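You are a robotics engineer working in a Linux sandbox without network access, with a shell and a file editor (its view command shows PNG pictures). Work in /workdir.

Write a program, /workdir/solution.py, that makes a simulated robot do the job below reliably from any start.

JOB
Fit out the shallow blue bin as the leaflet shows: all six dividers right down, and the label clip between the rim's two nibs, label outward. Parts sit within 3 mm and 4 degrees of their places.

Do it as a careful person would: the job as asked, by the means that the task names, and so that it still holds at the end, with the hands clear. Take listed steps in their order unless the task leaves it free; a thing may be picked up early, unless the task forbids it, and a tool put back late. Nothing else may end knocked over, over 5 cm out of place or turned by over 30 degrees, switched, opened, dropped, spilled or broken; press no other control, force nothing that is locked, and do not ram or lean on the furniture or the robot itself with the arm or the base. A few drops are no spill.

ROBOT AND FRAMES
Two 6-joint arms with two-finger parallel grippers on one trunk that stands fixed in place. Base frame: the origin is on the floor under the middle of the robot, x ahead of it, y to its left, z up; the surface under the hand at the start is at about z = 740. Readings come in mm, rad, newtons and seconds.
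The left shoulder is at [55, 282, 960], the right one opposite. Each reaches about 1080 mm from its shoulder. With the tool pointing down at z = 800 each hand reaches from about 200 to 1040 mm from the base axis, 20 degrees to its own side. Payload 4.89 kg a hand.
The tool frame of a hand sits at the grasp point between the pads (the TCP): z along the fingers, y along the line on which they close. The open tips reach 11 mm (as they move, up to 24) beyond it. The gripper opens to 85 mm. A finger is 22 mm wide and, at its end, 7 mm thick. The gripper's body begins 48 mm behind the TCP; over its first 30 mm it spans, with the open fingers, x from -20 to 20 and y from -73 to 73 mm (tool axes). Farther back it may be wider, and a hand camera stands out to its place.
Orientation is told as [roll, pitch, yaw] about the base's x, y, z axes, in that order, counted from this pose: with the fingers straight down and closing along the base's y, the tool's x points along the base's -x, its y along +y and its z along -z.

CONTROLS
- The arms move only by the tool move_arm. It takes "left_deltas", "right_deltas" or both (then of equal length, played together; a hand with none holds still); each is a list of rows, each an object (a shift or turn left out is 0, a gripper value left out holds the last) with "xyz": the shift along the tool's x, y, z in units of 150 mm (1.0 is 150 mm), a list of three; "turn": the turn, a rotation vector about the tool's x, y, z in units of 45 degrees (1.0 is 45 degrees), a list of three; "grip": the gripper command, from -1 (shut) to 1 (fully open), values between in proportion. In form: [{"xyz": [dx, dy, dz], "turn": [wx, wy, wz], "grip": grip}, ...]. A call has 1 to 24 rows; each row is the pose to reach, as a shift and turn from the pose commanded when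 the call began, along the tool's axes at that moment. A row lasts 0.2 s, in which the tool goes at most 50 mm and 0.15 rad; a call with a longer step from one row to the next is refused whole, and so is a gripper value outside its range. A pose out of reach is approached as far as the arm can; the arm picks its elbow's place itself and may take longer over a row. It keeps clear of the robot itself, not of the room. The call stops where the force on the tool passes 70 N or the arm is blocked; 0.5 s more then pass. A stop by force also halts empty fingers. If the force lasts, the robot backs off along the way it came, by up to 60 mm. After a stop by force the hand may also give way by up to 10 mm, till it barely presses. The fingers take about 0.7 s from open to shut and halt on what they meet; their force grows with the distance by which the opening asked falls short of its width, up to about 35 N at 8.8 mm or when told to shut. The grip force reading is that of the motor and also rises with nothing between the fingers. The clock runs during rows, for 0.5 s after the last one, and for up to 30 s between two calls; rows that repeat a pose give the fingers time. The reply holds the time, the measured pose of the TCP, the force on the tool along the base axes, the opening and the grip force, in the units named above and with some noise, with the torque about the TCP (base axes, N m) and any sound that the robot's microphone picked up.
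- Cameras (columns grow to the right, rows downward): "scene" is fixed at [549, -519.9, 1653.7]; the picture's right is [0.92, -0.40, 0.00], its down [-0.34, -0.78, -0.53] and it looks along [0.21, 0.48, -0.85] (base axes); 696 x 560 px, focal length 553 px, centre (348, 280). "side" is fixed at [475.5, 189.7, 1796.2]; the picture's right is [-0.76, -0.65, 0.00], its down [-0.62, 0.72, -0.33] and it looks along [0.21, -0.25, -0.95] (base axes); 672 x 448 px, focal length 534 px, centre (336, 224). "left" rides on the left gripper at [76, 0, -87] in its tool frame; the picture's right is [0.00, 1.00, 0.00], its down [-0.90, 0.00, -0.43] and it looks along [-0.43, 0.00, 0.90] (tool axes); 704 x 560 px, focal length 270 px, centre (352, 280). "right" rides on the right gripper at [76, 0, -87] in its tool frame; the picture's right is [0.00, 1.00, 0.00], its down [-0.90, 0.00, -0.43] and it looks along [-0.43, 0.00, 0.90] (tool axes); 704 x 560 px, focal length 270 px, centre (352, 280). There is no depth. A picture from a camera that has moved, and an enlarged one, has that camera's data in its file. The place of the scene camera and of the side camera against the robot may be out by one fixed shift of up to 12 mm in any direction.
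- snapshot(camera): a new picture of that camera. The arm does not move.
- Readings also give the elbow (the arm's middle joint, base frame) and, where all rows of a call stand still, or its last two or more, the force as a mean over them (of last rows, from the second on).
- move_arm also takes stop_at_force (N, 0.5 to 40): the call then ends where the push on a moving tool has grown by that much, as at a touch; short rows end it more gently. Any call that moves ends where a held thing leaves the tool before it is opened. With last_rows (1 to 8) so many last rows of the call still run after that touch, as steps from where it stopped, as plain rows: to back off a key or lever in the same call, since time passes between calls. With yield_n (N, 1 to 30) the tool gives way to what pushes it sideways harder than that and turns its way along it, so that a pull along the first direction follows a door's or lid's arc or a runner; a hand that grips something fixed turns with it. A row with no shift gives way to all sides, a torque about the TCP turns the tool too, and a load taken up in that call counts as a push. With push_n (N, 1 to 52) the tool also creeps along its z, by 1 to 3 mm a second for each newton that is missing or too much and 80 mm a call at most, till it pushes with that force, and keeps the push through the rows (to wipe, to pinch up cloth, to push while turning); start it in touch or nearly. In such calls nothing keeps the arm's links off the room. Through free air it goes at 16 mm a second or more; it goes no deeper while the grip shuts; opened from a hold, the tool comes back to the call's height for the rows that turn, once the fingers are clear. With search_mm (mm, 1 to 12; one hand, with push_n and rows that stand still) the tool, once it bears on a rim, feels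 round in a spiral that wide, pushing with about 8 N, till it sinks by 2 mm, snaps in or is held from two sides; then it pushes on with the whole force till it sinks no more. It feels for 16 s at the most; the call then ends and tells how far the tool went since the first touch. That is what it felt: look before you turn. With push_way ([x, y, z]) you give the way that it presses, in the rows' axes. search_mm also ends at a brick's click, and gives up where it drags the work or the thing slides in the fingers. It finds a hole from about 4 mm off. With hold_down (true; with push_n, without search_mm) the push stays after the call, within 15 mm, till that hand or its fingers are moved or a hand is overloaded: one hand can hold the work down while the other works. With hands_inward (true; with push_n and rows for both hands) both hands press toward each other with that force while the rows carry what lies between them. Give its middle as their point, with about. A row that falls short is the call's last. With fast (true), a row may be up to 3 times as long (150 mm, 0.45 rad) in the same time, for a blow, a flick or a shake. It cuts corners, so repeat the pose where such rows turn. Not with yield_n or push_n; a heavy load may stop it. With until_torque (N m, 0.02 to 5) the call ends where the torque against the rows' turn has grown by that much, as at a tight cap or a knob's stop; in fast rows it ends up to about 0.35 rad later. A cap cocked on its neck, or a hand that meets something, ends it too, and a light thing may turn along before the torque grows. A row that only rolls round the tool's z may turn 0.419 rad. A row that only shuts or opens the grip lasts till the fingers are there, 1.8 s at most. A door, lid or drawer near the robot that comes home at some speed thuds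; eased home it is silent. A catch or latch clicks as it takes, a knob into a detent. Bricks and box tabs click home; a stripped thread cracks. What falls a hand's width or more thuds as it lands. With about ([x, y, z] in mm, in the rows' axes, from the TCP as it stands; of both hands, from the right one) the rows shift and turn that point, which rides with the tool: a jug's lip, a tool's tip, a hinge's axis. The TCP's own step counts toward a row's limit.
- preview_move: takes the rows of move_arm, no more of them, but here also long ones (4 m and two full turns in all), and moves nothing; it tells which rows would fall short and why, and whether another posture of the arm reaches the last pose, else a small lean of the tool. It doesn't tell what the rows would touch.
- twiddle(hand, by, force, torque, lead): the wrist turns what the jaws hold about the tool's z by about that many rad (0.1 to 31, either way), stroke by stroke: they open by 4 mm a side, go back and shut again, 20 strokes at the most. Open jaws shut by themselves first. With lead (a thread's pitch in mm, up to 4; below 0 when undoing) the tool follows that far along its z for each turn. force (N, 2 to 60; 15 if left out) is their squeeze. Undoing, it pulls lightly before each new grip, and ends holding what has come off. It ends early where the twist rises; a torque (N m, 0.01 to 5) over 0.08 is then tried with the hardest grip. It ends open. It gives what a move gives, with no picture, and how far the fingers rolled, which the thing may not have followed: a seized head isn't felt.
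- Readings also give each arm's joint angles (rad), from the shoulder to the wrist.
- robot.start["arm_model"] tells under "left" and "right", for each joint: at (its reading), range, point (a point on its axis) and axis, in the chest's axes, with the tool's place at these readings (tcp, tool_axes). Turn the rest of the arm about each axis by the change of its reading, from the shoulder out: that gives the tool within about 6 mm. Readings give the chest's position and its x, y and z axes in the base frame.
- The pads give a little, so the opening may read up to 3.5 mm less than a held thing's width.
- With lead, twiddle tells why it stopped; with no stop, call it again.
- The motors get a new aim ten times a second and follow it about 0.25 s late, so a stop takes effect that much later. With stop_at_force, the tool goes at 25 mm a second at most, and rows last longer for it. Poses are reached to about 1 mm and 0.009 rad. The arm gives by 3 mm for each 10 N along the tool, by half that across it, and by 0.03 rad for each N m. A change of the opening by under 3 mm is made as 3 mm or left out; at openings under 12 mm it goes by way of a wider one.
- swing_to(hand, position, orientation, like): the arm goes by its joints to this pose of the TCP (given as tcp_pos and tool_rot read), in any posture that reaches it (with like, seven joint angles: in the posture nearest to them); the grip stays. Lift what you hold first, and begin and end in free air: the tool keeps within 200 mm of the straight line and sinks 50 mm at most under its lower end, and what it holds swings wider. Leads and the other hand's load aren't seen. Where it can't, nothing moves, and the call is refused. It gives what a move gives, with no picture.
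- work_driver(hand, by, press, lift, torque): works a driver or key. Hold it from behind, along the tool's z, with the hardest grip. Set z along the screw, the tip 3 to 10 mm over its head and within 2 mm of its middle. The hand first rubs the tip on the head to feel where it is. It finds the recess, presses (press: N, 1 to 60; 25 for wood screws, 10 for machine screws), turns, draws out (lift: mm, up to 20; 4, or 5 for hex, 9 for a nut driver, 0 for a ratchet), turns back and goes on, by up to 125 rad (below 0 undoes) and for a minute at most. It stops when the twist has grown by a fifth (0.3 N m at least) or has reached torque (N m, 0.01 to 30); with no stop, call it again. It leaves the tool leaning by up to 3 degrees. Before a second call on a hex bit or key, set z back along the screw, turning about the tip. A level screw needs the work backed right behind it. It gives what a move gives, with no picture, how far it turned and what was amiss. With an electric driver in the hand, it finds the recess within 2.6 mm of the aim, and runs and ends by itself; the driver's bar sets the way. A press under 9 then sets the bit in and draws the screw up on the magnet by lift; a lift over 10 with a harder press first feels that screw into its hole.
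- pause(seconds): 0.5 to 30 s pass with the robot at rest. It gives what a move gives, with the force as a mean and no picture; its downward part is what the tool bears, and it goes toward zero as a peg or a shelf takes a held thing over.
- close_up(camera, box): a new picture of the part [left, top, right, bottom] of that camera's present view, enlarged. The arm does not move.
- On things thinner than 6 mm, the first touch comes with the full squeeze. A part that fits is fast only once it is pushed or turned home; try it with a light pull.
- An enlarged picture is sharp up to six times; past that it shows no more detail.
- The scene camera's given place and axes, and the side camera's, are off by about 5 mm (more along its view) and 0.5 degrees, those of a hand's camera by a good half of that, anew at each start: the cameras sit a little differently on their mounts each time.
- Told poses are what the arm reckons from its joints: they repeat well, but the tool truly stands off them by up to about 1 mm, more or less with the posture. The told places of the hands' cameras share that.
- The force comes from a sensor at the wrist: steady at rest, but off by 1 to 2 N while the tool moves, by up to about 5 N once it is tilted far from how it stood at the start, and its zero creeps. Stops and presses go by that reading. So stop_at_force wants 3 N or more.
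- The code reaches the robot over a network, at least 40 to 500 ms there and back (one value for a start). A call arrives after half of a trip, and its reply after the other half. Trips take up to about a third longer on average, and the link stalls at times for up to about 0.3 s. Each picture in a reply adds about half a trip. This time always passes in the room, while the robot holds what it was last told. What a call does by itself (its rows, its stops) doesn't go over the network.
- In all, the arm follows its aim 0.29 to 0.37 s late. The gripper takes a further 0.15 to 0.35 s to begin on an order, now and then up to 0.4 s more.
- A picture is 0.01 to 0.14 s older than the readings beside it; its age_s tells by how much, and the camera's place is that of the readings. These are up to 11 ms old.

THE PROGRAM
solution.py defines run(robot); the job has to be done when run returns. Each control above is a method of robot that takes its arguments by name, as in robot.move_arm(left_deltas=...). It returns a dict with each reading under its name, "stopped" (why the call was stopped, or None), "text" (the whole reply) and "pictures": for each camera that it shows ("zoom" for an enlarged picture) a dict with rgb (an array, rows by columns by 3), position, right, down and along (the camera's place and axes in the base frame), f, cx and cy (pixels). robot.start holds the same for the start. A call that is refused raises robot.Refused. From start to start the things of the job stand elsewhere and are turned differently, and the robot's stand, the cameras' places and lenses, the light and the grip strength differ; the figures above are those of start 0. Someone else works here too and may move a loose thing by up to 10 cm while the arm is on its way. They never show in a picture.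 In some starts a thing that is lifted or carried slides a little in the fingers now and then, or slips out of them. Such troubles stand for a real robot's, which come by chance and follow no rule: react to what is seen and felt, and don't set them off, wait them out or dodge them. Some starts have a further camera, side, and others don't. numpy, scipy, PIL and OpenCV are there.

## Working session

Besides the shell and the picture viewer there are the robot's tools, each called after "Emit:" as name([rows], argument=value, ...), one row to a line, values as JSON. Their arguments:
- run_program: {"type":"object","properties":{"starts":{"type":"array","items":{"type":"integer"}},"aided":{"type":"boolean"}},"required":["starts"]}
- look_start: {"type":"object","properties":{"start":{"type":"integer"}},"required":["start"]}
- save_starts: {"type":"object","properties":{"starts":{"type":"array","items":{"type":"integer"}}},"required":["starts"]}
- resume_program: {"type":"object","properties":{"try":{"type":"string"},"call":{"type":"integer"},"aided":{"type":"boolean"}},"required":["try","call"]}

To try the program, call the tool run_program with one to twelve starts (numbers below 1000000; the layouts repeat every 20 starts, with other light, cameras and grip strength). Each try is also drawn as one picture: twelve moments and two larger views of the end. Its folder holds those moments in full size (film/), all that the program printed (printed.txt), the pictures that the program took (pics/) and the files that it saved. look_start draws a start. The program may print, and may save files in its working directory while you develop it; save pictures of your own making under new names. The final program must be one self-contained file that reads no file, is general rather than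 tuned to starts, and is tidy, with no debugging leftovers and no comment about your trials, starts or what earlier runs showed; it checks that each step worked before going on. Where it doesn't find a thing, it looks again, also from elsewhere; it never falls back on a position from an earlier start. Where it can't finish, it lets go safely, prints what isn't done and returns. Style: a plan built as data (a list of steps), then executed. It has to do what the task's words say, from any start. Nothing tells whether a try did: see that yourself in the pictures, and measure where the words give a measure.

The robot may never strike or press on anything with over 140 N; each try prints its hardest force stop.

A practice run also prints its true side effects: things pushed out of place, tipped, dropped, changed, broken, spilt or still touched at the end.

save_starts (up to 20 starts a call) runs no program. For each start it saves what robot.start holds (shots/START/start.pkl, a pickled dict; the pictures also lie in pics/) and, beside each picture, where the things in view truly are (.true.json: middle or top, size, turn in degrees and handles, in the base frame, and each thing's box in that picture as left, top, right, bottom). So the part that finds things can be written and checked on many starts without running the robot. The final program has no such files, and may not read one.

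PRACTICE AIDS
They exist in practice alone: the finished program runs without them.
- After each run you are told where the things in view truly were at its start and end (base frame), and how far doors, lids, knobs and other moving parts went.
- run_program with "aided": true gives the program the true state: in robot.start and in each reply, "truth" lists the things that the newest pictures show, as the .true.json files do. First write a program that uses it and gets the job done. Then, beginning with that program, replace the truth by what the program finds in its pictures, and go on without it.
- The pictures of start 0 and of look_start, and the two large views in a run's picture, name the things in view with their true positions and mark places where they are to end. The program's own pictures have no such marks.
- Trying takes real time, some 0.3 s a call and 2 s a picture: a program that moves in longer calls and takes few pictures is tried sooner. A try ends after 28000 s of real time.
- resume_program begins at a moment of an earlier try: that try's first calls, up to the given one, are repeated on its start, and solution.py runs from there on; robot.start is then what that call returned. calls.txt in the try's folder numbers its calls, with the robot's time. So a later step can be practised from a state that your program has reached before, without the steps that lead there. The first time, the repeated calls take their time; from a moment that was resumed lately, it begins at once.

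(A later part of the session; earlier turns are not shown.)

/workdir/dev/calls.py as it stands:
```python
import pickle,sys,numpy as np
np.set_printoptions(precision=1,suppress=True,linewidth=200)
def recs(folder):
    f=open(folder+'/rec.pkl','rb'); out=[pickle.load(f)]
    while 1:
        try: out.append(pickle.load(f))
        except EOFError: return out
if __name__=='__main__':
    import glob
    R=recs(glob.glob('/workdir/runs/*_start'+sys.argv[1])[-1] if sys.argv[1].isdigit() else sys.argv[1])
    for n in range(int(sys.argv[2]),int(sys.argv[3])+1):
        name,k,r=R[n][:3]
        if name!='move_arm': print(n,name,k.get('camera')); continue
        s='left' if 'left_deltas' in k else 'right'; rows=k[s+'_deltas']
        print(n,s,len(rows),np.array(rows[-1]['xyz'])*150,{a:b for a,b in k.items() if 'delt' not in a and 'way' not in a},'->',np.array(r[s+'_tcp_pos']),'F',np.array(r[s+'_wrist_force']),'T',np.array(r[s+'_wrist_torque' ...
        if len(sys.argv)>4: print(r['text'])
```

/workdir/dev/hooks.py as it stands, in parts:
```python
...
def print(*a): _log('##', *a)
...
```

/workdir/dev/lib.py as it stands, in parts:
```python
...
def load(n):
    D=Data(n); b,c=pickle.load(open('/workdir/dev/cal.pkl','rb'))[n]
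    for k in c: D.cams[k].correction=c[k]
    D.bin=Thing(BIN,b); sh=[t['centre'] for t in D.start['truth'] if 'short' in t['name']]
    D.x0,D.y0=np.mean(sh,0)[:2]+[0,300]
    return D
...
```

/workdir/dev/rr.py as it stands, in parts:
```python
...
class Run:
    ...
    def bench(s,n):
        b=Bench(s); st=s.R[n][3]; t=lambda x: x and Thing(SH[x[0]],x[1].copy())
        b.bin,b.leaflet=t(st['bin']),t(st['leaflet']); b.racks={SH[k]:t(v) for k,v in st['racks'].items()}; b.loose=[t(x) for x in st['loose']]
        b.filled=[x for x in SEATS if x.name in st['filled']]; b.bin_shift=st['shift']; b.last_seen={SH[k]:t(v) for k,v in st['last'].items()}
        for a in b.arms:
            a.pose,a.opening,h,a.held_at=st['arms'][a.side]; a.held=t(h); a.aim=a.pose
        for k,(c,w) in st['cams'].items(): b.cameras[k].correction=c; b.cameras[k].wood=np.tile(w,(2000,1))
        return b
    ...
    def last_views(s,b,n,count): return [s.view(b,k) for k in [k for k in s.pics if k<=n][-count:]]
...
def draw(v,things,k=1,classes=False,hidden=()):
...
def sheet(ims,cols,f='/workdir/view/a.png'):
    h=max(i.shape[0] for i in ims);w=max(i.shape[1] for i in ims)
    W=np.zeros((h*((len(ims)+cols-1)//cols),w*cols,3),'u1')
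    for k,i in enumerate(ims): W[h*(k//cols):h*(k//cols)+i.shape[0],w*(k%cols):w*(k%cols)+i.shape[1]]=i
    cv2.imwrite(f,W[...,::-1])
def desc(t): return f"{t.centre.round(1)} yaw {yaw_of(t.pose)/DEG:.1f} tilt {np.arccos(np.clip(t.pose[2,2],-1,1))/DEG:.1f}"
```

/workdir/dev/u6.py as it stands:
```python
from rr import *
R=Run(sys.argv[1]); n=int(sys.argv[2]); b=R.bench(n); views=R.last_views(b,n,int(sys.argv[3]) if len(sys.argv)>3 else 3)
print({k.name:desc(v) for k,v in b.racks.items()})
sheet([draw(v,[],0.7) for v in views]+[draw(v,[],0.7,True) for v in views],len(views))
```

```bash
cd /workdir && cat src/b_shapes.py src/f_bench.py src/i_plan.py; cat dev/rr.py
```

```text
# ---------------------------------------------------------------- the things of the job

WOOD, GREY, GLARE, BLUE, YELLOW, RED = 1, 2, 4, 8, 16, 32  # a pixel may pass for several
RIM_HEIGHT, RIM_WIDTH, FLOOR_HEIGHT, NIB_PLACE = 72, 8, 4, 22.5
SHORT_PLACES, LONG_PLACES = (-85.2, -28.4, 28.4, 85.2), (-30.7, 30.7)
HALF_TURNS = pose(turn=np.pi * np.array([0 * X, X, Y, Z]))
QUARTER_TURNS = pose(turn=Rotation.create_group("O").as_rotvec())


@dataclass(eq=False)
class Shape:
    name: str
    colour: int
    boxes: np.ndarray  # solid boxes: lower and upper corner
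    edges: np.ndarray  # samples along the edges: place, direction, and the normals of the two faces
    skin: np.ndarray  # places that show the colour
    lookalikes: np.ndarray  # moves that leave the outline much the same
    sides: np.ndarray = None  # level edges by which a standing shape is found, as pairs of ends
    bare: bool = False  # whether only its outline against other colours is to be matched

    @cached_property
    def balls(self):
        """Small balls over the faces of the boxes."""
        centres = []
        for low, high in self.boxes:
            inset = np.minimum(1.5, (high - low) / 2)
            lattice = grid(*(np.linspace(a, b, int(np.ceil((b - a) / 12)) + 1) for a, b in zip(low + inset, high - inset)))
            centres.append(lattice[np.minimum(lattice - low, high - lattice).min(1) < 1.6])
        return np.c_[np.concatenate(centres), np.full(sum(map(len, centres)), 1.5)]


@dataclass(eq=False)
class Thing:
    shape: Shape
    pose: np.ndarray

    @property
    def centre(self):
        return self.pose[:3, 3]

    @property
    def balls(self):
        return place_balls(self.pose, self.shape.balls)

    def gap(self, balls):
        """The least distance to a set of balls, or to each of a stack of sets."""
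        local = carry(inverse(self.pose), balls[..., :3])
        least = np.inf
        for low, high in self.shape.boxes:
            beyond = np.maximum(low - local, local - high)
            deepest = np.maximum(np.maximum(beyond[..., 0], beyond[..., 1]), beyond[..., 2])
            least = np.minimum(least, length(np.maximum(beyond, 0)) + np.minimum(deepest, 0))
        return (least - balls[..., 3]).min(-1)


def edge(start, end, normal, other_normal, spacing):
    start, end = np.array(start, float), np.array(end, float)
    count = max(1, round(length(end - start) / spacing))
    return [(start + (k + 0.5) / count * (end - start), unit(end - start), normal, other_normal) for k in range(count)]


def face_edges(corners, normal, spacing, hollow=False):
    """The edges round a face, or round a hole in one, whose sides stand square to it."""
    corners = np.array(corners, float)
    following = np.roll(corners, -1, 0)
    sense = np.sign(np.cross(corners, following).sum(0) @ normal) * (-1 if hollow else 1)
    return [sample for a, b in zip(corners, following) if length(b - a) > 4.5
            for sample in edge(a, b, normal, sense * unit(np.cross(b - a, normal)), spacing)]


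def drawn(edges):
    """The same edges as mere lines on their first face, seen only where that face is."""
    return [(place, direction, normal, unit(normal + 0.01 * other)) for place, direction, normal, other in edges]


def rectangle(half_x, half_y, z):
    return [(-half_x, -half_y, z), (half_x, -half_y, z), (half_x, half_y, z), (-half_x, half_y, z)]


def two_sides(half_x, half_y, z):
    return np.array(rectangle(half_x, half_y, z), float)[[[0, 1], [1, 2]]]


def mirrored(box, axis):
    return [box, np.sort(np.multiply(box, 1 - 2 * axis), 0)]


def bin_shape():
    """Origin under the middle, x along the length, the nibs on the wall at -y."""
    outer, inner = ([(place, direction, wall, top) for place, direction, top, wall in face_edges(corners, Z, 10, hollow)]
                    for corners, hollow in ((rectangle(149.8, 99.8, RIM_HEIGHT), False), (rectangle(142, 92, RIM_HEIGHT), True)))
    edges = outer + drawn(inner) + face_edges(rectangle(149.8, 99.8, 7), -Z, 10)
    boxes = ([((-150, -100, 0), (150, 100, FLOOR_HEIGHT))]
             + mirrored(((142, -100, 0), (150, 100, RIM_HEIGHT)), X)
             + mirrored(((-150, 92, 0), (150, 100, RIM_HEIGHT)), Y))
    walls = grid(np.linspace(-143, 143, 7), np.linspace(-93, 93, 5), [10, 68])
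    walls = walls[(np.abs(walls[:, :2]) > (142, 92)).any(1)]
    return Shape("bin", BLUE, np.array(boxes, float), np.array(edges), walls, HALF_TURNS[:1], two_sides(150, 100, RIM_HEIGHT), bare=True)


def divider_shape(name, colour, half, slots, slotted):
    """Origin in the middle, x along the length, z up; the slots open toward z * slotted."""
    outline = [(half, 30), (half, -30), (-half, -30), (-half, 30)]
    for x in slots:
        outline += [(x - 1.9, 30), (x - 1.9, 0), (x + 1.9, 0), (x + 1.9, 30)]
    edges = [sample for side in (-1, 1)
             for sample in face_edges([(x, 1.5 * side, z * slotted) for x, z in outline], side * Y, 14)]
    skin = grid(np.linspace(10 - half, half - 10, 2 * len(slots) + 2), [0], [-25, 0, 25])
    return Shape(name, colour, np.array([((-half, -1.5, -30), (half, 1.5, 30))]), np.array(edges), skin,
                 np.concatenate([pose(k * (slots[1] - slots[0]) * X) @ HALF_TURNS[:2] for k in (0, -1, 1, -2, 2)]))


def clip_shape():
    """Origin in the middle, x along the rim, the opening downward, the label at -y."""
    outside = [(-8.5, -16.5), (-8.5, 16.5), (8.5, 16.5), (8.5, -16.5)]
    inside = [(-4.3, -16.5), (-4.3, 13.5), (4.3, 13.5), (4.3, -16.5)]
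    edges = drawn(face_edges([(x, -8.5, z) for x, z, _ in rectangle(17, 12, 0)], -Y, 5, hollow=True))
    for side in (-1, 1):
        end = face_edges([(20 * side, y, z) for y, z in outside], side * X, 5)
        end += drawn(face_edges([(20 * side, y, z) for y, z in inside], side * X, 3, hollow=True))
        edges += [sample for sample in end if sample[0][2] > -16.4]
        for z in (-16.5, 16.5):
            edges += edge((-20, 8.5 * side, z), (20, 8.5 * side, z), side * Y, np.sign(z) * Z, 5)
        edges += drawn(edge((-20, 5.8 * side, -16.5), (20, 5.8 * side, -16.5), -Z, -side * Y, 5))
    skin = grid([-18.5, 0, 18.5], [-7.5, 7.5], [-15, 15])
    return Shape("label clip", RED, np.array([((-20, -8.5, -16.5), (20, 8.5, 16.5))]), np.array(edges), skin, QUARTER_TURNS)


def rack_shape(name, half_x, half_y):
    """Origin under the middle, x along the dividers that it takes."""
    boxes = [((-half_x, -half_y, 0), (half_x, half_y, 4))] + mirrored(((48, -half_y, 0), (64, half_y, 24)), X)
    skin = grid(np.linspace(4 - half_x, half_x - 4, 6), np.linspace(4 - half_y, half_y - 4, 6), [5])
    edges = face_edges(rectangle(half_x, half_y, 4), Z, 10)
    return Shape(name, GREY, np.array(boxes, float), np.array(edges), skin, HALF_TURNS[:1], two_sides(half_x, half_y, 4))


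def leaflet_shape():
    """Origin under the middle of the lower edge; the sheet leans back toward +x. It is solid as a flight of steps."""
    up, front = np.array([np.sin(28 * DEG), 0, np.cos(28 * DEG)]), np.array([-np.cos(28 * DEG), 0, np.sin(28 * DEG)])
    corners = [rise * up + y * Y + 3 * Z for y, rise in ((-210, 0), (210, 0), (210, 297), (-210, 297))]
    skin = [rise * up + y * Y + 3 * Z for y, rise in grid(np.linspace(-204, 204, 10), np.linspace(6, 291, 7))
            if abs(y) > 200 or not 10 < rise < 285]
    boxes = [((z * up[0] / up[2] - 6, -210, 0), (193, 210, z + 33.2)) for z in np.arange(8) * 33.2]
    return Shape("leaflet", GREY, np.array(boxes), np.array(face_edges(corners, front, 16)), np.array(skin), HALF_TURNS[:1], np.reshape(corners, (2, 2, 3)))


BIN, CLIP, LEAFLET = bin_shape(), clip_shape(), leaflet_shape()
LONG = divider_shape("long divider", GREY, 141, SHORT_PLACES, 1)
SHORT = divider_shape("short divider", YELLOW, 91, LONG_PLACES, -1)
LONG_RACK = rack_shape("long dividers' rack", 78, 45)
SHORT_RACK = rack_shape("short dividers' rack", 78, 92)
RACKS = {LONG: LONG_RACK, SHORT: SHORT_RACK}


@dataclass(eq=False)
class Seat:
    name: str
    shape: Shape
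    places: np.ndarray  # the right poses of the part, in the bin's frame
    push: float  # N


SEATS = ([Seat(f"long divider {k}", LONG, upright(0, y, FLOOR_HEIGHT + 30, (0, np.pi)), 15) for k, y in enumerate(LONG_PLACES, 1)]
         + [Seat(f"short divider {k}", SHORT, upright(x, 0, FLOOR_HEIGHT + 30, (-np.pi / 2, np.pi / 2)), 15)
            for k, x in enumerate(SHORT_PLACES, 1)]
         + [Seat("label clip", CLIP, upright(0, -96, RIM_HEIGHT - 13.5, (0,)), 28)])
# ---------------------------------------------------------------- the bench: what is where, and safe ways about it

class Bench:
    def __init__(self, robot):
        self.robot, self.rng = robot, np.random.default_rng(0)
        self.arms = left, right = Arm(robot, "left"), Arm(robot, "right")
        left.partner, right.partner = right, left
        self.cameras = {name: Camera(picture, {"left": left, "right": right}.get(name))
                        for name, picture in robot.start["pictures"].items()}
        self.bin = self.leaflet = None
        self.bin_shift = np.eye(4)  # what the robot has done to the bin's pose, in the bin's frame
        self.racks = {}
        self.loose = []
        self.filled = []
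        self.last_seen = {}  # by shape: a lost part as it was last known

    @property
    def holder(self):
        return next((arm for arm in self.arms if arm.held), None)

    def things(self, *but):
        fitted = [Thing(seat.shape, self.bin.pose @ seat.places[0]) for seat in self.filled if seat not in but]
        return [thing for thing in (self.bin, self.leaflet, *self.racks.values(), *self.loose, *fitted)
                if thing and thing not in but]

    def parts(self, shape):
        return [part for part in self.loose if part.shape is shape]

    def parts_on_bin(self):
        return [part for part in self.loose
                if (np.abs(carry(inverse(self.bin.pose), part.balls[:, :3])[:, :2]) < (146, 96)).all(1).any()]

    def open_seats(self, shape):
        return [seat for seat in SEATS if seat.shape is shape and seat not in self.filled]

    def missing(self, shape):
        return len(self.open_seats(shape)) - len(self.parts(shape))

    def forget(self, thing):
        self.loose = [part for part in self.loose if part is not thing]
        self.last_seen[thing.shape] = thing

    def nearest_arm(self, place):
        return min(self.arms, key=lambda arm: length(place - arm.base))

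    def watchers(self, place):
        """The arms, the one that sees a place best first."""
        return sorted(self.arms, key=lambda arm: length(place - arm.base) + 1500 * max(0, self.cameras[arm.side].glare - 0.1))

    def room(self, balls, *but):
        return np.min([np.full(balls.shape[:-2], 1e3)] + [thing.gap(balls) for thing in self.things(*but)], 0)

    def inside(self, points):
        """How far points lie within the stretch of table that the things stand on."""
        feet = np.concatenate([thing.balls[:, :2] for thing in self.things()]).astype(np.float32)
        corners = cv2.convexHull(feet)[:, 0]
        inward = unit(np.roll(corners, -1, 0) - corners) @ [[0, 1], [-1, 0]]
        return (points[..., :2] @ inward.T - dot(corners, inward)).min(-1)

    def workable(self, arm, tools, spare=10):
        """Whether the arm reaches the poses without its wrist swinging out sideways beyond the work."""
        joints, reached = arm.posture(tools, spare)
        outermost = max(arm.sign * thing.centre[1] for thing in self.things() + list(self.last_seen.values()))
        return reached & (arm.sign * joints[..., 0, 1] < max(520, outermost + 30))

    def way_to(self, arm, goal, opening):
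        """Stations of a clear way to a pose, or None."""
        partner = arm.partner.loaded_balls(arm.partner.pose)
        for detour, height in product(([], [arm.home]), (LOW_HEIGHT, SAFE_HEIGHT, 190, 300)[not arm.held:]):
            stations = [arm.lifted(arm.aim, height), *detour, arm.lifted(goal, max(height, SAFE_HEIGHT)), goal]
            path = arm.route(stations, 15)
            balls = arm.loaded_balls(np.concatenate([[arm.aim], path]), opening)
            gaps = (self.room(balls), 12), (ball_gap(balls, partner), 35)
            if arm.reaches(path, -4).all() and all(gap.min() >= min(need, gap[0] - 2, gap[-1] - 2) for gap, need in gaps):
                return stations
        return None

    def travel(self, arm, goal, opening=None):
        stations = self.way_to(arm, goal, opening)
        if not stations and goal is not arm.home:
            self.park(arm.partner)
            stations = self.way_to(arm, goal, opening)
        if not stations:
            raise Trouble(f"the {arm.side} hand has no clear way")
        above = arm.lifted(goal)
        if arm.follow(arm.route(stations[:-1] + [above], 30 if arm.held else 45), opening, rest=2) or (
                above[2, 3] > goal[2, 3] + 0.5 and arm.feel(goal)):
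            raise Trouble(f"the {arm.side} hand met something on its way")

    def park(self, arm):
        if not arm.held and length(arm.pose[:3, 3] - arm.home[:3, 3]) > 20:
            self.travel(arm, arm.home, FULLY_OPEN)

    def make_way(self, arm, goal):
        """Sends the other arm home if it is near to where this one is going."""
        if ball_gap(arm.loaded_balls(np.array([goal, arm.lifted(goal)])), arm.partner.balls(arm.partner.pose)).min() < 50:
            self.park(arm.partner)

    def view(self, name, picture):
        return View(self.cameras[name], picture, np.concatenate([arm.balls(arm.pose) for arm in self.arms]))

    def photograph(self, name, target=None, radius=None):
        if radius is None:
            return self.view(name, self.robot.snapshot(camera=name)["pictures"][name])
        return self.view(name, self.robot.close_up(camera=name, box=self.cameras[name].box_around(target, radius))["pictures"]["zoom"])

    def turn_to(self, arm, target, azimuth, elevation=62 * DEG, distance=320):
        """Turns a hand's camera to a place, from as near to that direction and distance as it has room and a clear sight."""
        options = grid(azimuth + np.arange(0, 360, 15) * DEG, np.array([32, 42, 52, 62, 72, 82]) * DEG, (1, 1.2, 1.45))
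        bearings = turned(Z, options[:, 0]) @ turned(Y, -options[:, 1])
        eyes = target + bearings[:, :3, 0] * distance * options[:, 2:]
        tools = (upright(*eyes.T, options[:, 0] + np.pi) @ turned(Y, options[:, 1] - 80 * DEG) @ FINGERS_DOWN
                 @ pose(-self.cameras[arm.side].mount[:3, 3]))
        costs = length(bearings[:, :3, 0] - (turned(Z, azimuth) @ turned(Y, -elevation))[:3, 0]) + options[:, 2] / 2
        partner = arm.partner.balls(arm.partner.pose)
        sight = target + np.linspace(0.1, 1, 19)[:, None] * (eyes - target)[:, None]
        sight = np.concatenate([sight, np.zeros(sight.shape[:-1] + (1,))], -1)
        costs += (ball_gap(sight[:, 3:], partner) < 15) + (self.room(sight, *self.loose) < 4)
        possible = self.workable(arm, tools)
        for tool in tools[possible][np.argsort(costs[possible])]:
            balls = arm.balls(tool, FULLY_OPEN)
            if (headroom(balls) > SAFE_HEIGHT and self.room(balls) > 25
                    and ball_gap(balls, arm.partner.loaded_balls(arm.partner.pose)) > 60 and self.way_to(arm, tool, FULLY_OPEN)):
                self.travel(arm, tool, FULLY_OPEN)
                return
        raise NoViewpoint(f"the {arm.side} hand finds no place to look from")

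    def look(self, arm, target, azimuth, radius=None, **options):
        self.turn_to(arm, target, azimuth, **options)
        return self.photograph(arm.side, target, radius)

    def survey(self, arm, target, **options):
        """Pictures of a place from three sides."""
        if length(arm.partner.pose[:2, 3] - target[:2]) < 500:
            self.park(arm.partner)
        middle = np.pi + self.rng.uniform(-0.4, 0.4)
        return [self.look(arm, target, middle + arm.sign * turn * DEG, **options) for turn in (80, 0, -80)]
# ---------------------------------------------------------------- the plan

def check_bin(bench):
    """Fits what an earlier check found missing, then looks whether every part shows in its place."""
    for seat in SEATS:
        if seat not in bench.filled:
            fit(bench, seat)
    views = look_at_bin(bench)
    for seat in SEATS:
        if not shows_in_place(bench, seat, views):
            bench.filled.remove(seat)
            raise Lost(Thing(seat.shape, bench.bin.pose @ seat.places[0]), "does not show in its place")


def clear_hands(bench):
    for arm in bench.arms:
        if arm.held:
            put_down(bench, arm)
    for arm in sorted(bench.arms, key=lambda arm: length(arm.pose[:3, 3] - arm.home[:3, 3])):
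        bench.park(arm)


@dataclass
class Step:
    aim: str
    action: object
    arguments: tuple = ()
    attempts: int = 3


PLAN = [
    Step("find the bin", find_bin, attempts=4),
    Step("measure the bin and find its nibs", calibrate, attempts=4),
    *(Step(f"find every {shape.name}", find_parts, (shape,)) for shape in (SHORT, LONG, CLIP)),
    *(Step(f"fit {seat.name}", fit, (seat,), attempts=12) for seat in SEATS),
    Step("put the bin back where it stood", put_bin_back),
    Step("check the fitted bin", check_bin, attempts=5),
]
LAST_STEP = Step("take the hands clear", clear_hands)


def carry_out(bench, step):
    """Tells whether the step worked within its attempts."""
    for _ in range(step.attempts):
        try:
            step.action(bench, *step.arguments)
            return True
        except (Trouble, bench.robot.Refused) as trouble:
            print(f"{step.aim}: {trouble}")
            if isinstance(trouble, Lost):
                bench.forget(trouble.thing)
    return False


def run(robot):
    bench, to_do = Bench(robot), list(PLAN)
    while to_do and carry_out(bench, to_do[0]):
        to_do.pop(0)
    if not carry_out(bench, LAST_STEP):
        to_do.append(LAST_STEP)
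    print("Not done: " + "; ".join(step.aim for step in to_do) if to_do else "The bin is fitted out.")
"""offline access to a recorded run, with the present source"""
import pickle,json,time,sys,glob,os
os.environ['OMP_NUM_THREADS']=os.environ['OPENBLAS_NUM_THREADS']='1'
for f in sorted(glob.glob('/workdir/src/*.py')): exec(compile(open(f).read(),f,'exec'))
np.set_printoptions(precision=2,suppress=True,linewidth=200)
cv2.setNumThreads(1)
sys.path.insert(0,'/workdir/dev')
from calls import recs
SH={s.name:s for s in (BIN,LEAFLET,LONG,SHORT,CLIP,LONG_RACK,SHORT_RACK)}
class Run:
    class Refused(Exception): pass
    def __init__(s,n):
        s.folder=sorted(glob.glob(f'/workdir/runs/*_start{n}'))[-1] if str(n).isdigit() else '/workdir/runs/'+n
        s.R=[r for r in recs(s.folder) if not(isinstance(r,tuple) and isinstance(r[2],str))]; s.start=s.R[0]
        files=sorted((f for f in glob.glob(s.folder+'/pics/*.png') if not os.path.basename(f).startswith('000_')),key=lambda f:int(os.path.basename(f).split('_')[0]))
        s.pics=[n for n in range(1,len(s.R)) if s.R[n][0] in('snapshot','close_up')]
        s.file=dict(zip(s.pics[::-1],files[::-1]))
    def bench(s,n):
        b=Bench(s); st=s.R[n][3]; t=lambda x: x and Thing(SH[x[0]],x[1].copy())
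        b.bin,b.leaflet=t(st['bin']),t(st['leaflet']); b.racks={SH[k]:t(v) for k,v in st['racks'].items()}; b.loose=[t(x) for x in st['loose']]
        b.filled=[x for x in SEATS if x.name in st['filled']]; b.bin_shift=st['shift']; b.last_seen={SH[k]:t(v) for k,v in st['last'].items()}
        for a in b.arms:
            a.pose,a.opening,h,a.held_at=st['arms'][a.side]; a.held=t(h); a.aim=a.pose
        for k,(c,w) in st['cams'].items(): b.cameras[k].correction=c; b.cameras[k].wood=np.tile(w,(2000,1))
        return b
    def view(s,b,n):
        name,k,r,st=s.R[n]; p=dict(next(iter(r['pictures'].values()))); p['rgb']=cv2.imread(s.file[n])[...,::-1]
        v=View(b.cameras[k['camera']],p,np.concatenate([a.balls(*st['arms'][a.side][:2]) for a in b.arms])); v.truth=r.get('truth'); return v
    def last_views(s,b,n,count): return [s.view(b,k) for k in [k for k in s.pics if k<=n][-count:]]
PAL=np.zeros((64,3),"u1"); PAL[[1,2,6,8,10,14,16,32]]=[[200,170,120],[220,220,220],[50,50,50],[0,60,255],[130,190,255],[0,120,120],[255,255,0],[255,0,0]]
def draw(v,things,k=1,classes=False,hidden=()):
    im=(PAL[v.classes] if classes else v.rgb).copy()
    if classes:
        m=cv2.resize(v.robot_depth,tuple(v.size.tolist()),interpolation=0)<1e4; im[m]=im[m]//2+np.array([0,80,0],'u1')
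    im=cv2.resize(im,None,fx=k,fy=k,interpolation=cv2.INTER_CUBIC if k>1 else cv2.INTER_AREA)
    for t in things:
        v.hide_behind([u for u in list(things)+list(hidden) if u is not t]); m=Match(v,t.shape,t.pose[None],0.8); px=v.pixels(m.seen[0])
        for p,vis,o,s in zip(px,m.visible[0],m.outline[0],m.support[0]):
            if vis: cv2.circle(im,tuple(np.round((p*k-.5)*16).astype(int).tolist()),20,(0,255,0) if s>.4 else (255,0,255) if o else (255,128,0),-1,cv2.LINE_AA,4)
    return im
def sheet(ims,cols,f='/workdir/view/a.png'):
    h=max(i.shape[0] for i in ims);w=max(i.shape[1] for i in ims)
    W=np.zeros((h*((len(ims)+cols-1)//cols),w*cols,3),'u1')
    for k,i in enumerate(ims): W[h*(k//cols):h*(k//cols)+i.shape[0],w*(k%cols):w*(k%cols)+i.shape[1]]=i
    cv2.imwrite(f,W[...,::-1])
def desc(t): return f"{t.centre.round(1)} yaw {yaw_of(t.pose)/DEG:.1f} tilt {np.arccos(np.clip(t.pose[2,2],-1,1))/DEG:.1f}"
```

```bash
cd /workdir && python dev/u6.py 51 31
```

```text
{'short divider': '[ 811.9 -148.3  740. ] yaw -179.8 tilt 0.0'}
```

View /workdir/view/a.png

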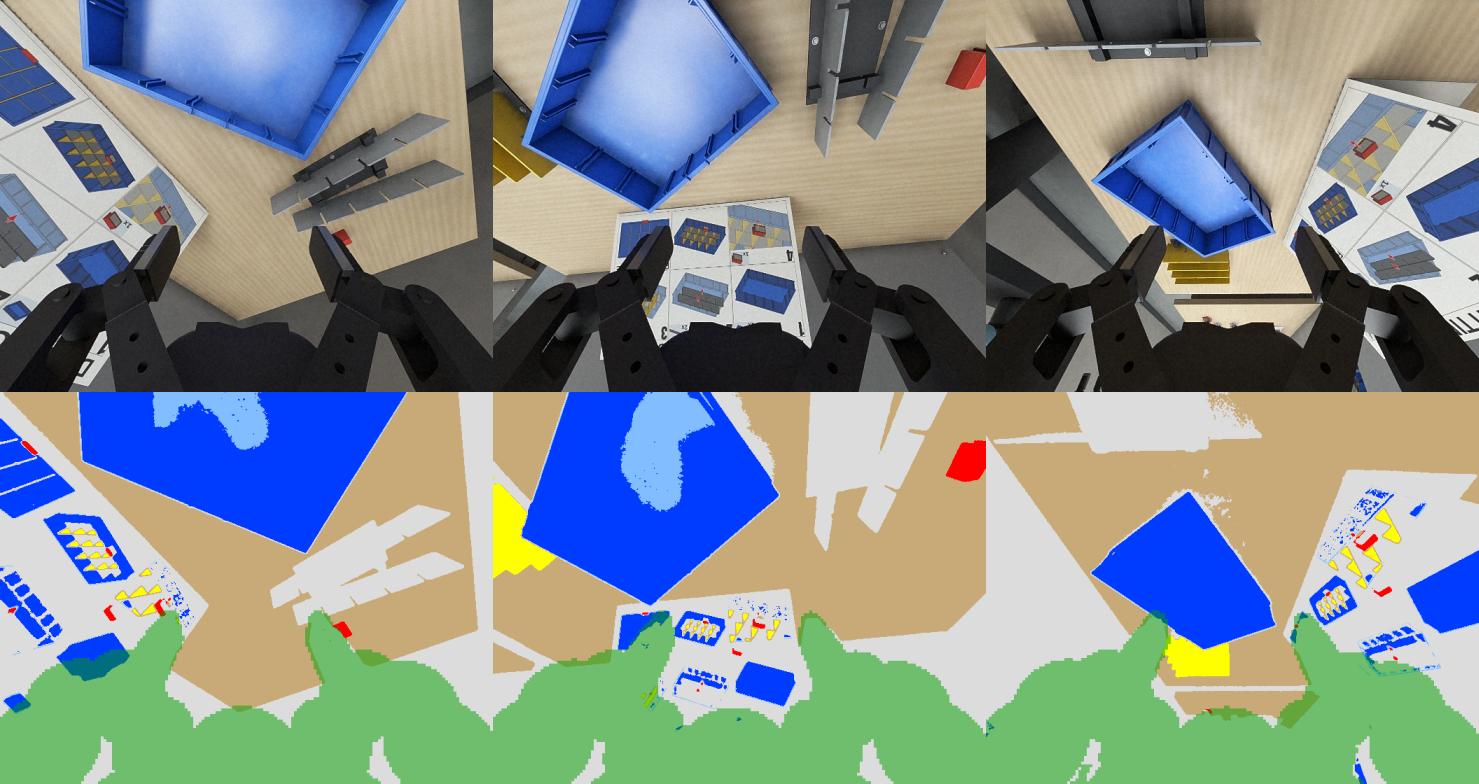

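```bash
cd /workdir && cat src/h_handling.py
```

```text
# ---------------------------------------------------------------- choosing grasps

HANDOVER_COST = 2.5


def hover_height(seat):
    """How far over its seat a part is when it is at the safe height."""
    return SAFE_HEIGHT - seat.places[0, 2, 3] + seat.shape.boxes[0, 1, 2]


def can_seat(bench, arm, seat, place, grasp, spare):
    """Whether the arm, holding a part so, can take it down to that pose in the bin's frame."""
    tools = raised(bench.bin.pose @ place @ grasp.tool, np.array([0, 12, hover_height(seat)]))
    return (grasp.from_top and bench.workable(arm, tools, spare).all()
            and bench.room(arm.balls(tools, grasp.width + 12), *bench.parts_on_bin()).min() > 1 + spare / 10)


def seat_place(bench, arm, seat, grasp, spare=10):
    """The way round in which the arm can seat a part that it holds so, or None."""
    places = sorted(seat.places, key=lambda place: (bench.bin.pose @ place @ grasp.tool)[0, 0])
    return next((place for place in places if can_seat(bench, arm, seat, place, grasp, spare)), None)


def present_grasp(arm):
    return Grasp(inverse(arm.held_at), arm.opening, round(arm.opening + 14))


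def seating_grasps(bench, seat):
    """For each arm, the grasps with which it can seat the part; the best first."""
    grasps = sorted((grasp for grasp in grasps_of(seat.shape) if grasp.from_top and grasp.cost < 1.6 and abs(grasp.tool[0, 3]) < 75),
                    key=lambda grasp: grasp.cost)
    return {arm: [grasp for grasp in grasps if seat_place(bench, arm, seat, grasp) is not None] for arm in bench.arms}


def least_cost(arm, grasp, seating):
    return grasp.cost + (grasp.cost if grasp in seating[arm] else HANDOVER_COST)


def full_cost(arm, grasp, seating):
    """The cost of a grasp and of the handovers that it takes to get the part seated from there."""
    if grasp in seating[arm]:
        return 2 * grasp.cost
    onward = next((2 * other.cost for other in seating[arm.partner] if grasp.goes_with(other)), np.inf)
    return grasp.cost + HANDOVER_COST + min(onward, HANDOVER_COST + 2)


def way_up(bench, part):
    """The direction in which a part comes free best, and the room that it has that way."""
    ways = unit(np.r_[[Z], grid((-0.5, 0, 0.5), (-0.5, 0, 0.5), [1])])
    steps = pose(ways[:, None] * np.array([8, 16, 26, 40, 60])[:, None]) @ part.pose
    rooms = np.minimum(bench.room(place_balls(steps, part.shape.balls), part, *bench.racks.values()).min(1), 2)
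    return ways[np.argmax(rooms)], rooms.max()


def choose_pick(bench, seat):
    """The part, the arm and the grasp that get the seat filled most simply."""
    seating, grasps, options = seating_grasps(bench, seat), grasps_of(seat.shape), []
    in_the_way = [part for part in bench.parts_on_bin() if part.shape is seat.shape]
    for part, arm in product(in_the_way or bench.parts(seat.shape), bench.arms):
        tools = part.pose @ np.array([grasp.tool for grasp in grasps])
        lift = SAFE_HEIGHT - headroom(part.balls)
        possible = bench.workable(arm, np.array([tools, raised(tools, lift), raised(backed(tools, APPROACH), lift / 2)])).all(0)
        extra = (1.5 * (2 - way_up(bench, part)[1]) + tools[:, 0, 0] / 20
                 + (length(part.centre - bench.bin.centre) + length(part.centre - arm.base)) / 2000)
        options += [(least_cost(arm, grasps[k], seating) + extra[k], extra[k], part, arm, grasps[k]) for k in np.nonzero(possible)[0]]
    best, best_cost = None, np.inf
    for bound, extra, part, arm, grasp in sorted(options, key=lambda option: option[0]):
        if bound >= best_cost:
            break
        hand = place_balls(part.pose, grasp.sweep)
        if headroom(hand) < 0.2 or part.gap(hand) < 2:
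            continue
        room = bench.room(np.r_[hand, arm.link_balls(part.pose @ grasp.tool)], part)
        tightness = max(0, 6 - room) / 4
        if room > 0.2 and bound + tightness < best_cost:
            cost = full_cost(arm, grasp, seating) + extra + tightness
            if cost < best_cost:
                best, best_cost = (part, arm, grasp), cost
    if not best:
        raise Lost((in_the_way or bench.parts(seat.shape))[0], "lies where no hand can grip it")
    return best


# ---------------------------------------------------------------- picking up, handing over, putting down

def release(arm):
    arm.held = None
    arm.grip(min(FULLY_OPEN, arm.opening + 14))
    arm.move(backed(arm.aim, APPROACH), step=10)


def take_hold(arm, thing, grasp):
    """From just short of a grasp: feels its way in and shuts the fingers."""
    tool = thing.pose @ grasp.tool
    shallow = headroom(place_balls(thing.pose, grasp.sweep)) < 3
    if arm.feel(backed(tool, -(grasp.advance + 4) * shallow), force=4):
        if (inverse(tool) @ arm.pose)[2, 3] < grasp.advance - 5:
            arm.move(backed(tool, APPROACH), step=10)
            raise Lost(thing, "is not free to be gripped")
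        arm.move(backed(arm.aim, max(grasp.advance - 0.5, 1)), step=5)
    arm.grip(0)
    if not -4 < arm.opening - grasp.width < 2 + grasp.width / 8 or arm.opening < 1:
        arm.grip(max(grasp.opening, arm.opening + 8))
        arm.move(backed(tool, APPROACH), step=10)
        raise Lost(thing, "did not come between the fingers")
    arm.held, arm.held_at = thing, inverse(grasp.tool)


def grasp_thing(bench, thing, arm, grasp):
    """Goes to a thing, looks whether it is still there, and grips it."""
    ready = backed(thing.pose @ grasp.tool, APPROACH)
    bench.make_way(arm, ready)
    try:
        bench.travel(arm, ready, grasp.opening)
    except Trouble as trouble:
        raise Lost(thing, f"was not reached: {trouble}") from trouble
    if not still_there(bench, arm, thing):
        raise Lost(thing, "is not where it was seen")
    take_hold(arm, thing, grasp)


def meeting_poses(bench, giver, grasp):
    """Poses of the held part in which the other hand can take it with that grasp; the best first."""
    taker, part, given = giver.partner, giver.held, inverse(giver.held_at)
    level = swing(unit(given[:3, 2] + grasp.tool[:3, 2]), -Z)
    together = np.r_[grasp.sweep, part.shape.balls, place_balls(given, hand_balls(round(giver.opening)))]
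    spots = grid(np.arange(-200, 101, 60), np.arange(-360, 361, 60), [0]) + bench.bin.centre
    spots = spots[bench.inside(spots) > 30]
    spots[:, 2] = SAFE_HEIGHT + 3 - headroom(place_balls(level, together))
    poses = np.concatenate([[part.pose], (pose(spots)[:, None] @ turned(Z, np.arange(0, 360, 20) * DEG) @ level).reshape(-1, 4, 4)])
    for arm, tool in ((giver, given), (taker, grasp.tool)):
        poses = poses[bench.workable(arm, poses @ tool) & bench.workable(arm, poses @ backed(tool, APPROACH))]
    if not len(poses):
        return
    beside_bin = (np.abs(carry(inverse(bench.bin.pose), poses[:, :3, 3])[:, :2]) - (150, 100)).max(1)
    change = inverse(part.pose) @ poses
    effort = length(change[:, :3, 3]) / 400 + length(turn_of(change)) / 4
    for frame in poses[np.argsort(np.where(effort < 1e-3, -10, effort - np.clip(beside_bin, 0, 100) / 80))][:150]:
        arms = giver.balls(frame @ given), taker.balls(frame @ grasp.tool, grasp.opening)
        links = giver.link_balls(frame @ given), taker.link_balls(frame @ grasp.tool)
        everything = np.r_[place_balls(frame, together), links[0], links[1]]
        if (min(ball_gap(arms[0], links[1]), ball_gap(arms[1], links[0])) > 30 and bench.room(everything) > 15
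                and headroom(everything) > SAFE_HEIGHT - 25):
            yield frame


def choose_handover(bench, giver, seat):
    """The other hand's best grasp on the held part, and the part's pose for it."""
    taker, seating = giver.partner, seating_grasps(bench, seat)
    given = present_grasp(giver)
    best, best_cost = None, np.inf
    for grasp in sorted(grasps_of(seat.shape), key=lambda grasp: least_cost(taker, grasp, seating)):
        if least_cost(taker, grasp, seating) >= best_cost:
            break
        if given.goes_with(grasp) and Thing(seat.shape, np.eye(4)).gap(grasp.sweep) > 2:
            cost = full_cost(taker, grasp, seating)
            frame = next(meeting_poses(bench, giver, grasp), None) if cost < best_cost else None
            if frame is not None:
                best, best_cost = (grasp, frame), cost
    return best


def hand_over(bench, giver, seat):
    """Passes the held part to the other hand, in a grasp that is nearer to seating it."""
    taker, part = giver.partner, giver.held
    for seen in (False, True, True):
        choice = choose_handover(bench, giver, seat)
        if not choice:
            break
        grasp, frame = choice
        if seen and np.allclose(frame, part.pose):
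            bench.travel(taker, backed(part.pose @ grasp.tool, APPROACH), grasp.opening)
            see_held(bench, giver, views + [bench.photograph(taker.side)])
            if taker.feel(part.pose @ grasp.tool, force=4):
                taker.move(backed(taker.aim, APPROACH), step=10)
                raise Trouble("the hands met in the handover")
            giver.held = None
            taker.grip(0)
            release(giver)
            if taker.opening < 1:
                raise Lost(part, "fell in the handover")
            taker.held, taker.held_at = part, inverse(grasp.tool)
            return
        bench.park(taker)
        bench.travel(giver, frame @ inverse(giver.held_at))
        azimuth = heading_of(giver.pose[:3, 2] - (frame @ grasp.tool)[:3, 2])
        radius = length(part.shape.boxes[0, 1]) + 35
        views = [bench.look(taker, part.centre, azimuth + turn, radius, elevation=45 * DEG, distance=280) for turn in (-0.9, 0.9)]
        views.append(bench.photograph(giver.side))
        see_held(bench, giver, views)
    put_down(bench, giver)
    raise Lost(part, "could not be handed over")


def put_down(bench, arm):
    """Sets the held part down where the table is free."""
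    shifts = grid(np.arange(-300, 301, 30), np.arange(-450, 451, 30), [0])
    low = raised(arm.aim, -headroom(arm.loaded_balls(arm.aim)))
    tools = pose(shifts) @ low
    merit = (np.minimum(bench.room(arm.loaded_balls(raised(tools, 3))), 50) - length(shifts) / 30
             + np.minimum(bench.inside((tools @ arm.held_at)[:, :3, 3]), 0) * 2)
    merit -= 1e3 * ~(bench.workable(arm, tools) & bench.workable(arm, raised(tools, SAFE_HEIGHT)))
    goal = tools[np.argmax(merit)]
    bench.make_way(arm, goal)
    bench.travel(arm, arm.lifted(goal))
    arm.feel(raised(goal, -3), force=4)
    release(arm)


# ---------------------------------------------------------------- sliding the bin

def slide_bin(bench, goals):
    """Slides the bin by its rim to the first of the poses that it has a clear way to; tells whether there was one."""
    shell = BIN.balls[(np.abs(BIN.balls[:, :2]) > (146, 96)).any(1)]
    for goal in goals:
        path = np.concatenate([[bench.bin.pose], straight(bench.bin.pose, goal, 12)])
        rooms = bench.room(place_balls(path, shell), bench.bin, *SEATS)
        if rooms.min() < min(6, rooms[0] - 0.5) or rooms[-1] < 6:
            continue
        for grasp, arm in product(sorted(grasps_of(BIN), key=lambda grasp: grasp.cost), bench.arms):
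            tools = path @ grasp.tool
            if (bench.workable(arm, np.r_[tools, backed(tools, APPROACH + 10)]).all()
                    and bench.room(place_balls(path, grasp.sweep), bench.bin, *SEATS).min() > 6):
                bench.make_way(arm, tools[-1])
                grasp_thing(bench, bench.bin, arm, grasp)
                try:
                    arm.follow(straight(path[0], goal, 6) @ inverse(path[0]) @ arm.aim, stop_at_force=20)
                finally:
                    bench.bin_shift = bench.bin_shift @ inverse(path[0]) @ bench.bin.pose
                    bench.bin.pose = upright(*bench.bin.centre[:2], TABLE, yaw_of(bench.bin.pose))
                    release(arm)
                look_at_bin(bench)
                return True
    return False


def bring_bin_within_reach(bench, seat):
    """Slides the bin if that is simpler than filling the open seats of this kind where it stands."""
    fetcher = bench.nearest_arm(np.mean([part.centre for part in bench.parts(seat.shape)], 0))
    grasps = [grasp for grasp in grasps_of(seat.shape) if grasp.from_top and abs(grasp.tool[0, 3]) < 9 and grasp.cost < 0.45]
    changes = grid(np.arange(-135, 61, 15), np.arange(-90, 91, 15), np.arange(-48, 49, 12) * DEG)
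    goals = pose(changes * (1, 1, 0)) @ bench.bin.pose @ turned(Z, changes[:, 2])
    costs = length(changes[:, :2]) / 80 + np.abs(changes[:, 2]) + 1.5 * changes.any(1)
    costs += out_of_place(bench.bin_shift @ inverse(bench.bin.pose) @ goals)
    costs += 1e3 * (bench.inside(carry(goals, np.array(rectangle(150, 100, 0)))).min(1) < -45)
    for each in bench.open_seats(seat.shape):
        tools = goals[:, None] @ each.places[0] @ np.array([grasp.tool for grasp in grasps])
        costs += np.min([np.where(arm.reaches(tools, 16) & arm.reaches(raised(tools, hover_height(each)), 16),
                                  [2 * grasp.cost + (arm is not fetcher) * (HANDOVER_COST + 1) for grasp in grasps], 20).min(1)
                         for arm in bench.arms], 0)
    better = costs < costs[~changes.any(1)]
    slide_bin(bench, goals[better][np.argsort(costs[better])])


def out_of_place(shift):
    return (length(shift[..., :2, 3]) > 42) | (np.abs(yaw_of(shift)) > 26 * DEG)


def put_bin_back(bench):
    if BIN in bench.last_seen:
        look_at_bin(bench)
    if out_of_place(bench.bin_shift):
        changes = grid(np.arange(-24, 25, 12), np.arange(-24, 25, 12), np.arange(-20, 21, 10) * DEG)
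        changes = changes[np.argsort(length(changes * (1, 1, 100)))]
        if not slide_bin(bench, bench.bin.pose @ inverse(bench.bin_shift) @ upright(*changes[:, :2].T, 0, changes[:, 2])):
            raise Trouble("the bin has no clear way back")


# ---------------------------------------------------------------- seating a part

def miss_of(part, frame):
    """How far the part's corners are, at most, from where they would be in a pose: along its x, y and z."""
    corners = grid(*part.shape.boxes[0].T)
    return np.abs(carry(inverse(frame) @ part.pose, corners) - corners).max(0)


def line_up(bench, arm, seat, place):
    """Brings the held part over its seat by sight, and lowers it by feel till it has entered."""
    part, watcher = arm.held, arm.partner
    high = hover_height(seat)
    at_rim = high - (SAFE_HEIGHT - RIM_HEIGHT)
    low, entered = at_rim + 9, at_rim - 15

    def tool_at(height):
        return raised(bench.bin.pose @ place @ inverse(arm.held_at), height)

    def middle():
        return (bench.bin.centre + (bench.bin.pose @ place)[:3, 3]) / 2 + 65 * Z

    def look():
        views = [bench.photograph(watcher.side, middle(), 170), bench.photograph(arm.side)]
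        track_bin(bench, views)
        return views

    bench.make_way(arm, tool_at(high))
    bench.travel(arm, tool_at(high))
    sides = yaw_of(part.pose) + np.array([-125, -55, 55, 125]) * DEG + bench.rng.uniform(-0.2, 0.2)
    azimuth = sides[np.argmax(np.cos(sides - heading_of(watcher.base - part.centre) + watcher.sign * 0.6))]
    bench.turn_to(watcher, middle(), azimuth, 42 * DEG, 340)
    for height in (high, low, low, low):
        see_held_over_bin(bench, arm, look())
        if not can_seat(bench, arm, seat, place, present_grasp(arm), spare=0):
            raise Trouble(f"the {part.shape.name} cannot be seated as it is held")
        miss = miss_of(part, raised(bench.bin.pose @ place, height)).max()
        if miss > 15:
            bench.travel(arm, tool_at(high))
        arm.settle(tool_at(low))
        if miss < 3:
            break
    stopped = arm.feel(tool_at(entered), force=4)
    caught = has_pivoted(bench, arm, look()) or (stopped and part.shape is not CLIP)
    if caught or miss_of(part, bench.bin.pose @ place)[:2].max() > 3.5:
        arm.move(raised(arm.aim, tool_at(low)[2, 3] - arm.aim[2, 3]), step=5)
        raise Trouble(f"the {part.shape.name} did not enter its place")


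def push_home(bench, arm, seat, place):
    """Pushes the held part down, and lets go if it has gone the whole way."""
    def proud():
        return arm.held.centre[2] - (bench.bin.pose @ place)[2, 3]

    arm.feel(raised(arm.aim, -proud() - 4), force=7)
    arm.press_down(seat.push)
    if proud() > 3.5:
        arm.move(raised(arm.aim, hover_height(seat) - proud()), step=5)
        raise Trouble(f"the {seat.shape.name} did not go right down")
    bench.filled.append(seat)
    release(arm)


def fit(bench, seat):
    """Gets a part into its seat from wherever it is."""
    if not bench.holder:
        take_stock(bench, seat.shape)
        bring_bin_within_reach(bench, seat)
        part, arm, grasp = choose_pick(bench, seat)
        way = way_up(bench, part)[0]
        grasp_thing(bench, part, arm, grasp)
        bench.loose.remove(part)
        for place in seat.places:
            if (miss_of(part, bench.bin.pose @ place) < (3, 3, 12)).all():
                return push_home(bench, arm, seat, place)
        arm.move(pose(30 * way) @ arm.aim, step=8)
    for _ in range(4):
        arm = bench.holder
        place = seat_place(bench, arm, seat, present_grasp(arm), spare=2)
        if place is not None:
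            line_up(bench, arm, seat, place)
            return push_home(bench, arm, seat, place)
        hand_over(bench, arm, seat)
    raise Trouble(f"no hand got a grip with which to seat the {seat.shape.name}")
```

```bash
cd /workdir && cat > dev/v1.py <<'E'
from rr import *
r=Run(int(sys.argv[1])); n=int(sys.argv[2]); b=r.bench(n); vs=r.last_views(b,n,int(sys.argv[3]))
print(desc(b.leaflet))
sheet([draw(v,[b.leaflet],0.7) for v in vs],3)
E
cd dev && python v1.py 51 31 3; cd ..; for d in runs/012_*; do echo $d $(grep -m2 "leaflet\[" $d/log.txt | cut -c1-100); done; python - <<'E'
import json,glob
for s in (11,12,13,14,15,16,17,18,19,2,5):
    for f in glob.glob(f'/workdir/shots/{s}/pics/*.true.json'):
        j=json.load(open(f)); j=j if isinstance(j,list) else j.get('things',j)
        l=[t for t in j if 'leaflet' in str(t.get('name'))]
        if l: print(s,l[0]); break
E
```

```text
[1074.3  137.4  740. ] yaw -2.8 tilt 0.0
runs/012_start51 4 find_standing -> leaflet[1068.8 150.2 740. ] y-3.7 t0.0 0.89/0.96 18 find_standing -> leaflet[1074.3 137.4 740. ] y-2.8 t0.0 0.78/1.00
runs/012_start52 4 find_standing -> leaflet[1103.3 130.1 740. ] y-8.4 t0.0 0.88/1.00 18 find_standing -> leaflet[1108.6 139.4 740. ] y-7.2 t0.0 0.84/1.00
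runs/012_start53 4 find_standing -> leaflet[1073.6 -136.9 740. ] y16.9 t0.0 0.63/0.83 18 find_standing -> leaflet[1072.7 -133. 740. ] y17.1 t0.0 0.79/1.00
runs/012_start54 4 find_standing -> leaflet[987.9 -11.1 740. ] y14.6 t0.0 0.95/1.00 18 find_standing -> leaflet[985.3 -12.6 740. ] y14.9 t0.0 0.88/1.00
runs/012_start55 4 find_standing -> leaflet[881.9 297.3 740. ] y-9.1 t0.0 0.93/1.00 18 find_standing -> leaflet[883.4 290.3 740. ] y-9.0 t0.0 0.85/1.00
runs/012_start56 4 find_standing -> leaflet[1030.9 43.1 740. ] y-14.3 t0.0 0.90/1.00 18 find_standing -> leaflet[1038.4 46.5 740. ] y-13.6 t0.0 0.84/1.00
runs/012_start57 4 find_standing -> leaflet[1082.5 138.3 740. ] y-17.8 t0.0 0.90/0.98 18 find_standing -> leaflet[1076.4 139.3 740. ] y-17.5 t0.0 0.86/1.00
runs/012_start58 4 find_standing -> leaflet[ 979.9 -139.5 740. ] y-7.1 t0.0 0.89/0.97 18 find_standing -> leaflet[ 972.8 -145.1 740. ] y-7.9 t0.0 0.90/1.00
runs/012_start59 4 find_standing -> leaflet[919.2 81.8 740. ] y2.5 t0.0 0.89/1.00 18 find_standing -> leaflet[908.8 82. 740. ] y3.3 t0.0 0.82/1.00
runs/012_start62 4 find_standing -> leaflet[1126.5 26.2 740. ] y0.7 t0.0 0.94/1.00 17 find_standing -> leaflet[1128.5 28.5 740. ] y0.6 t0.0 0.86/1.00
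runs/012_start65 4 find_standing -> leaflet[1082.9 21.3 740. ] y13.9 t0.0 0.89/1.00 18 find_standing -> leaflet[1080.4 22.9 740. ] y14.0 t0.0 0.91/1.00
```

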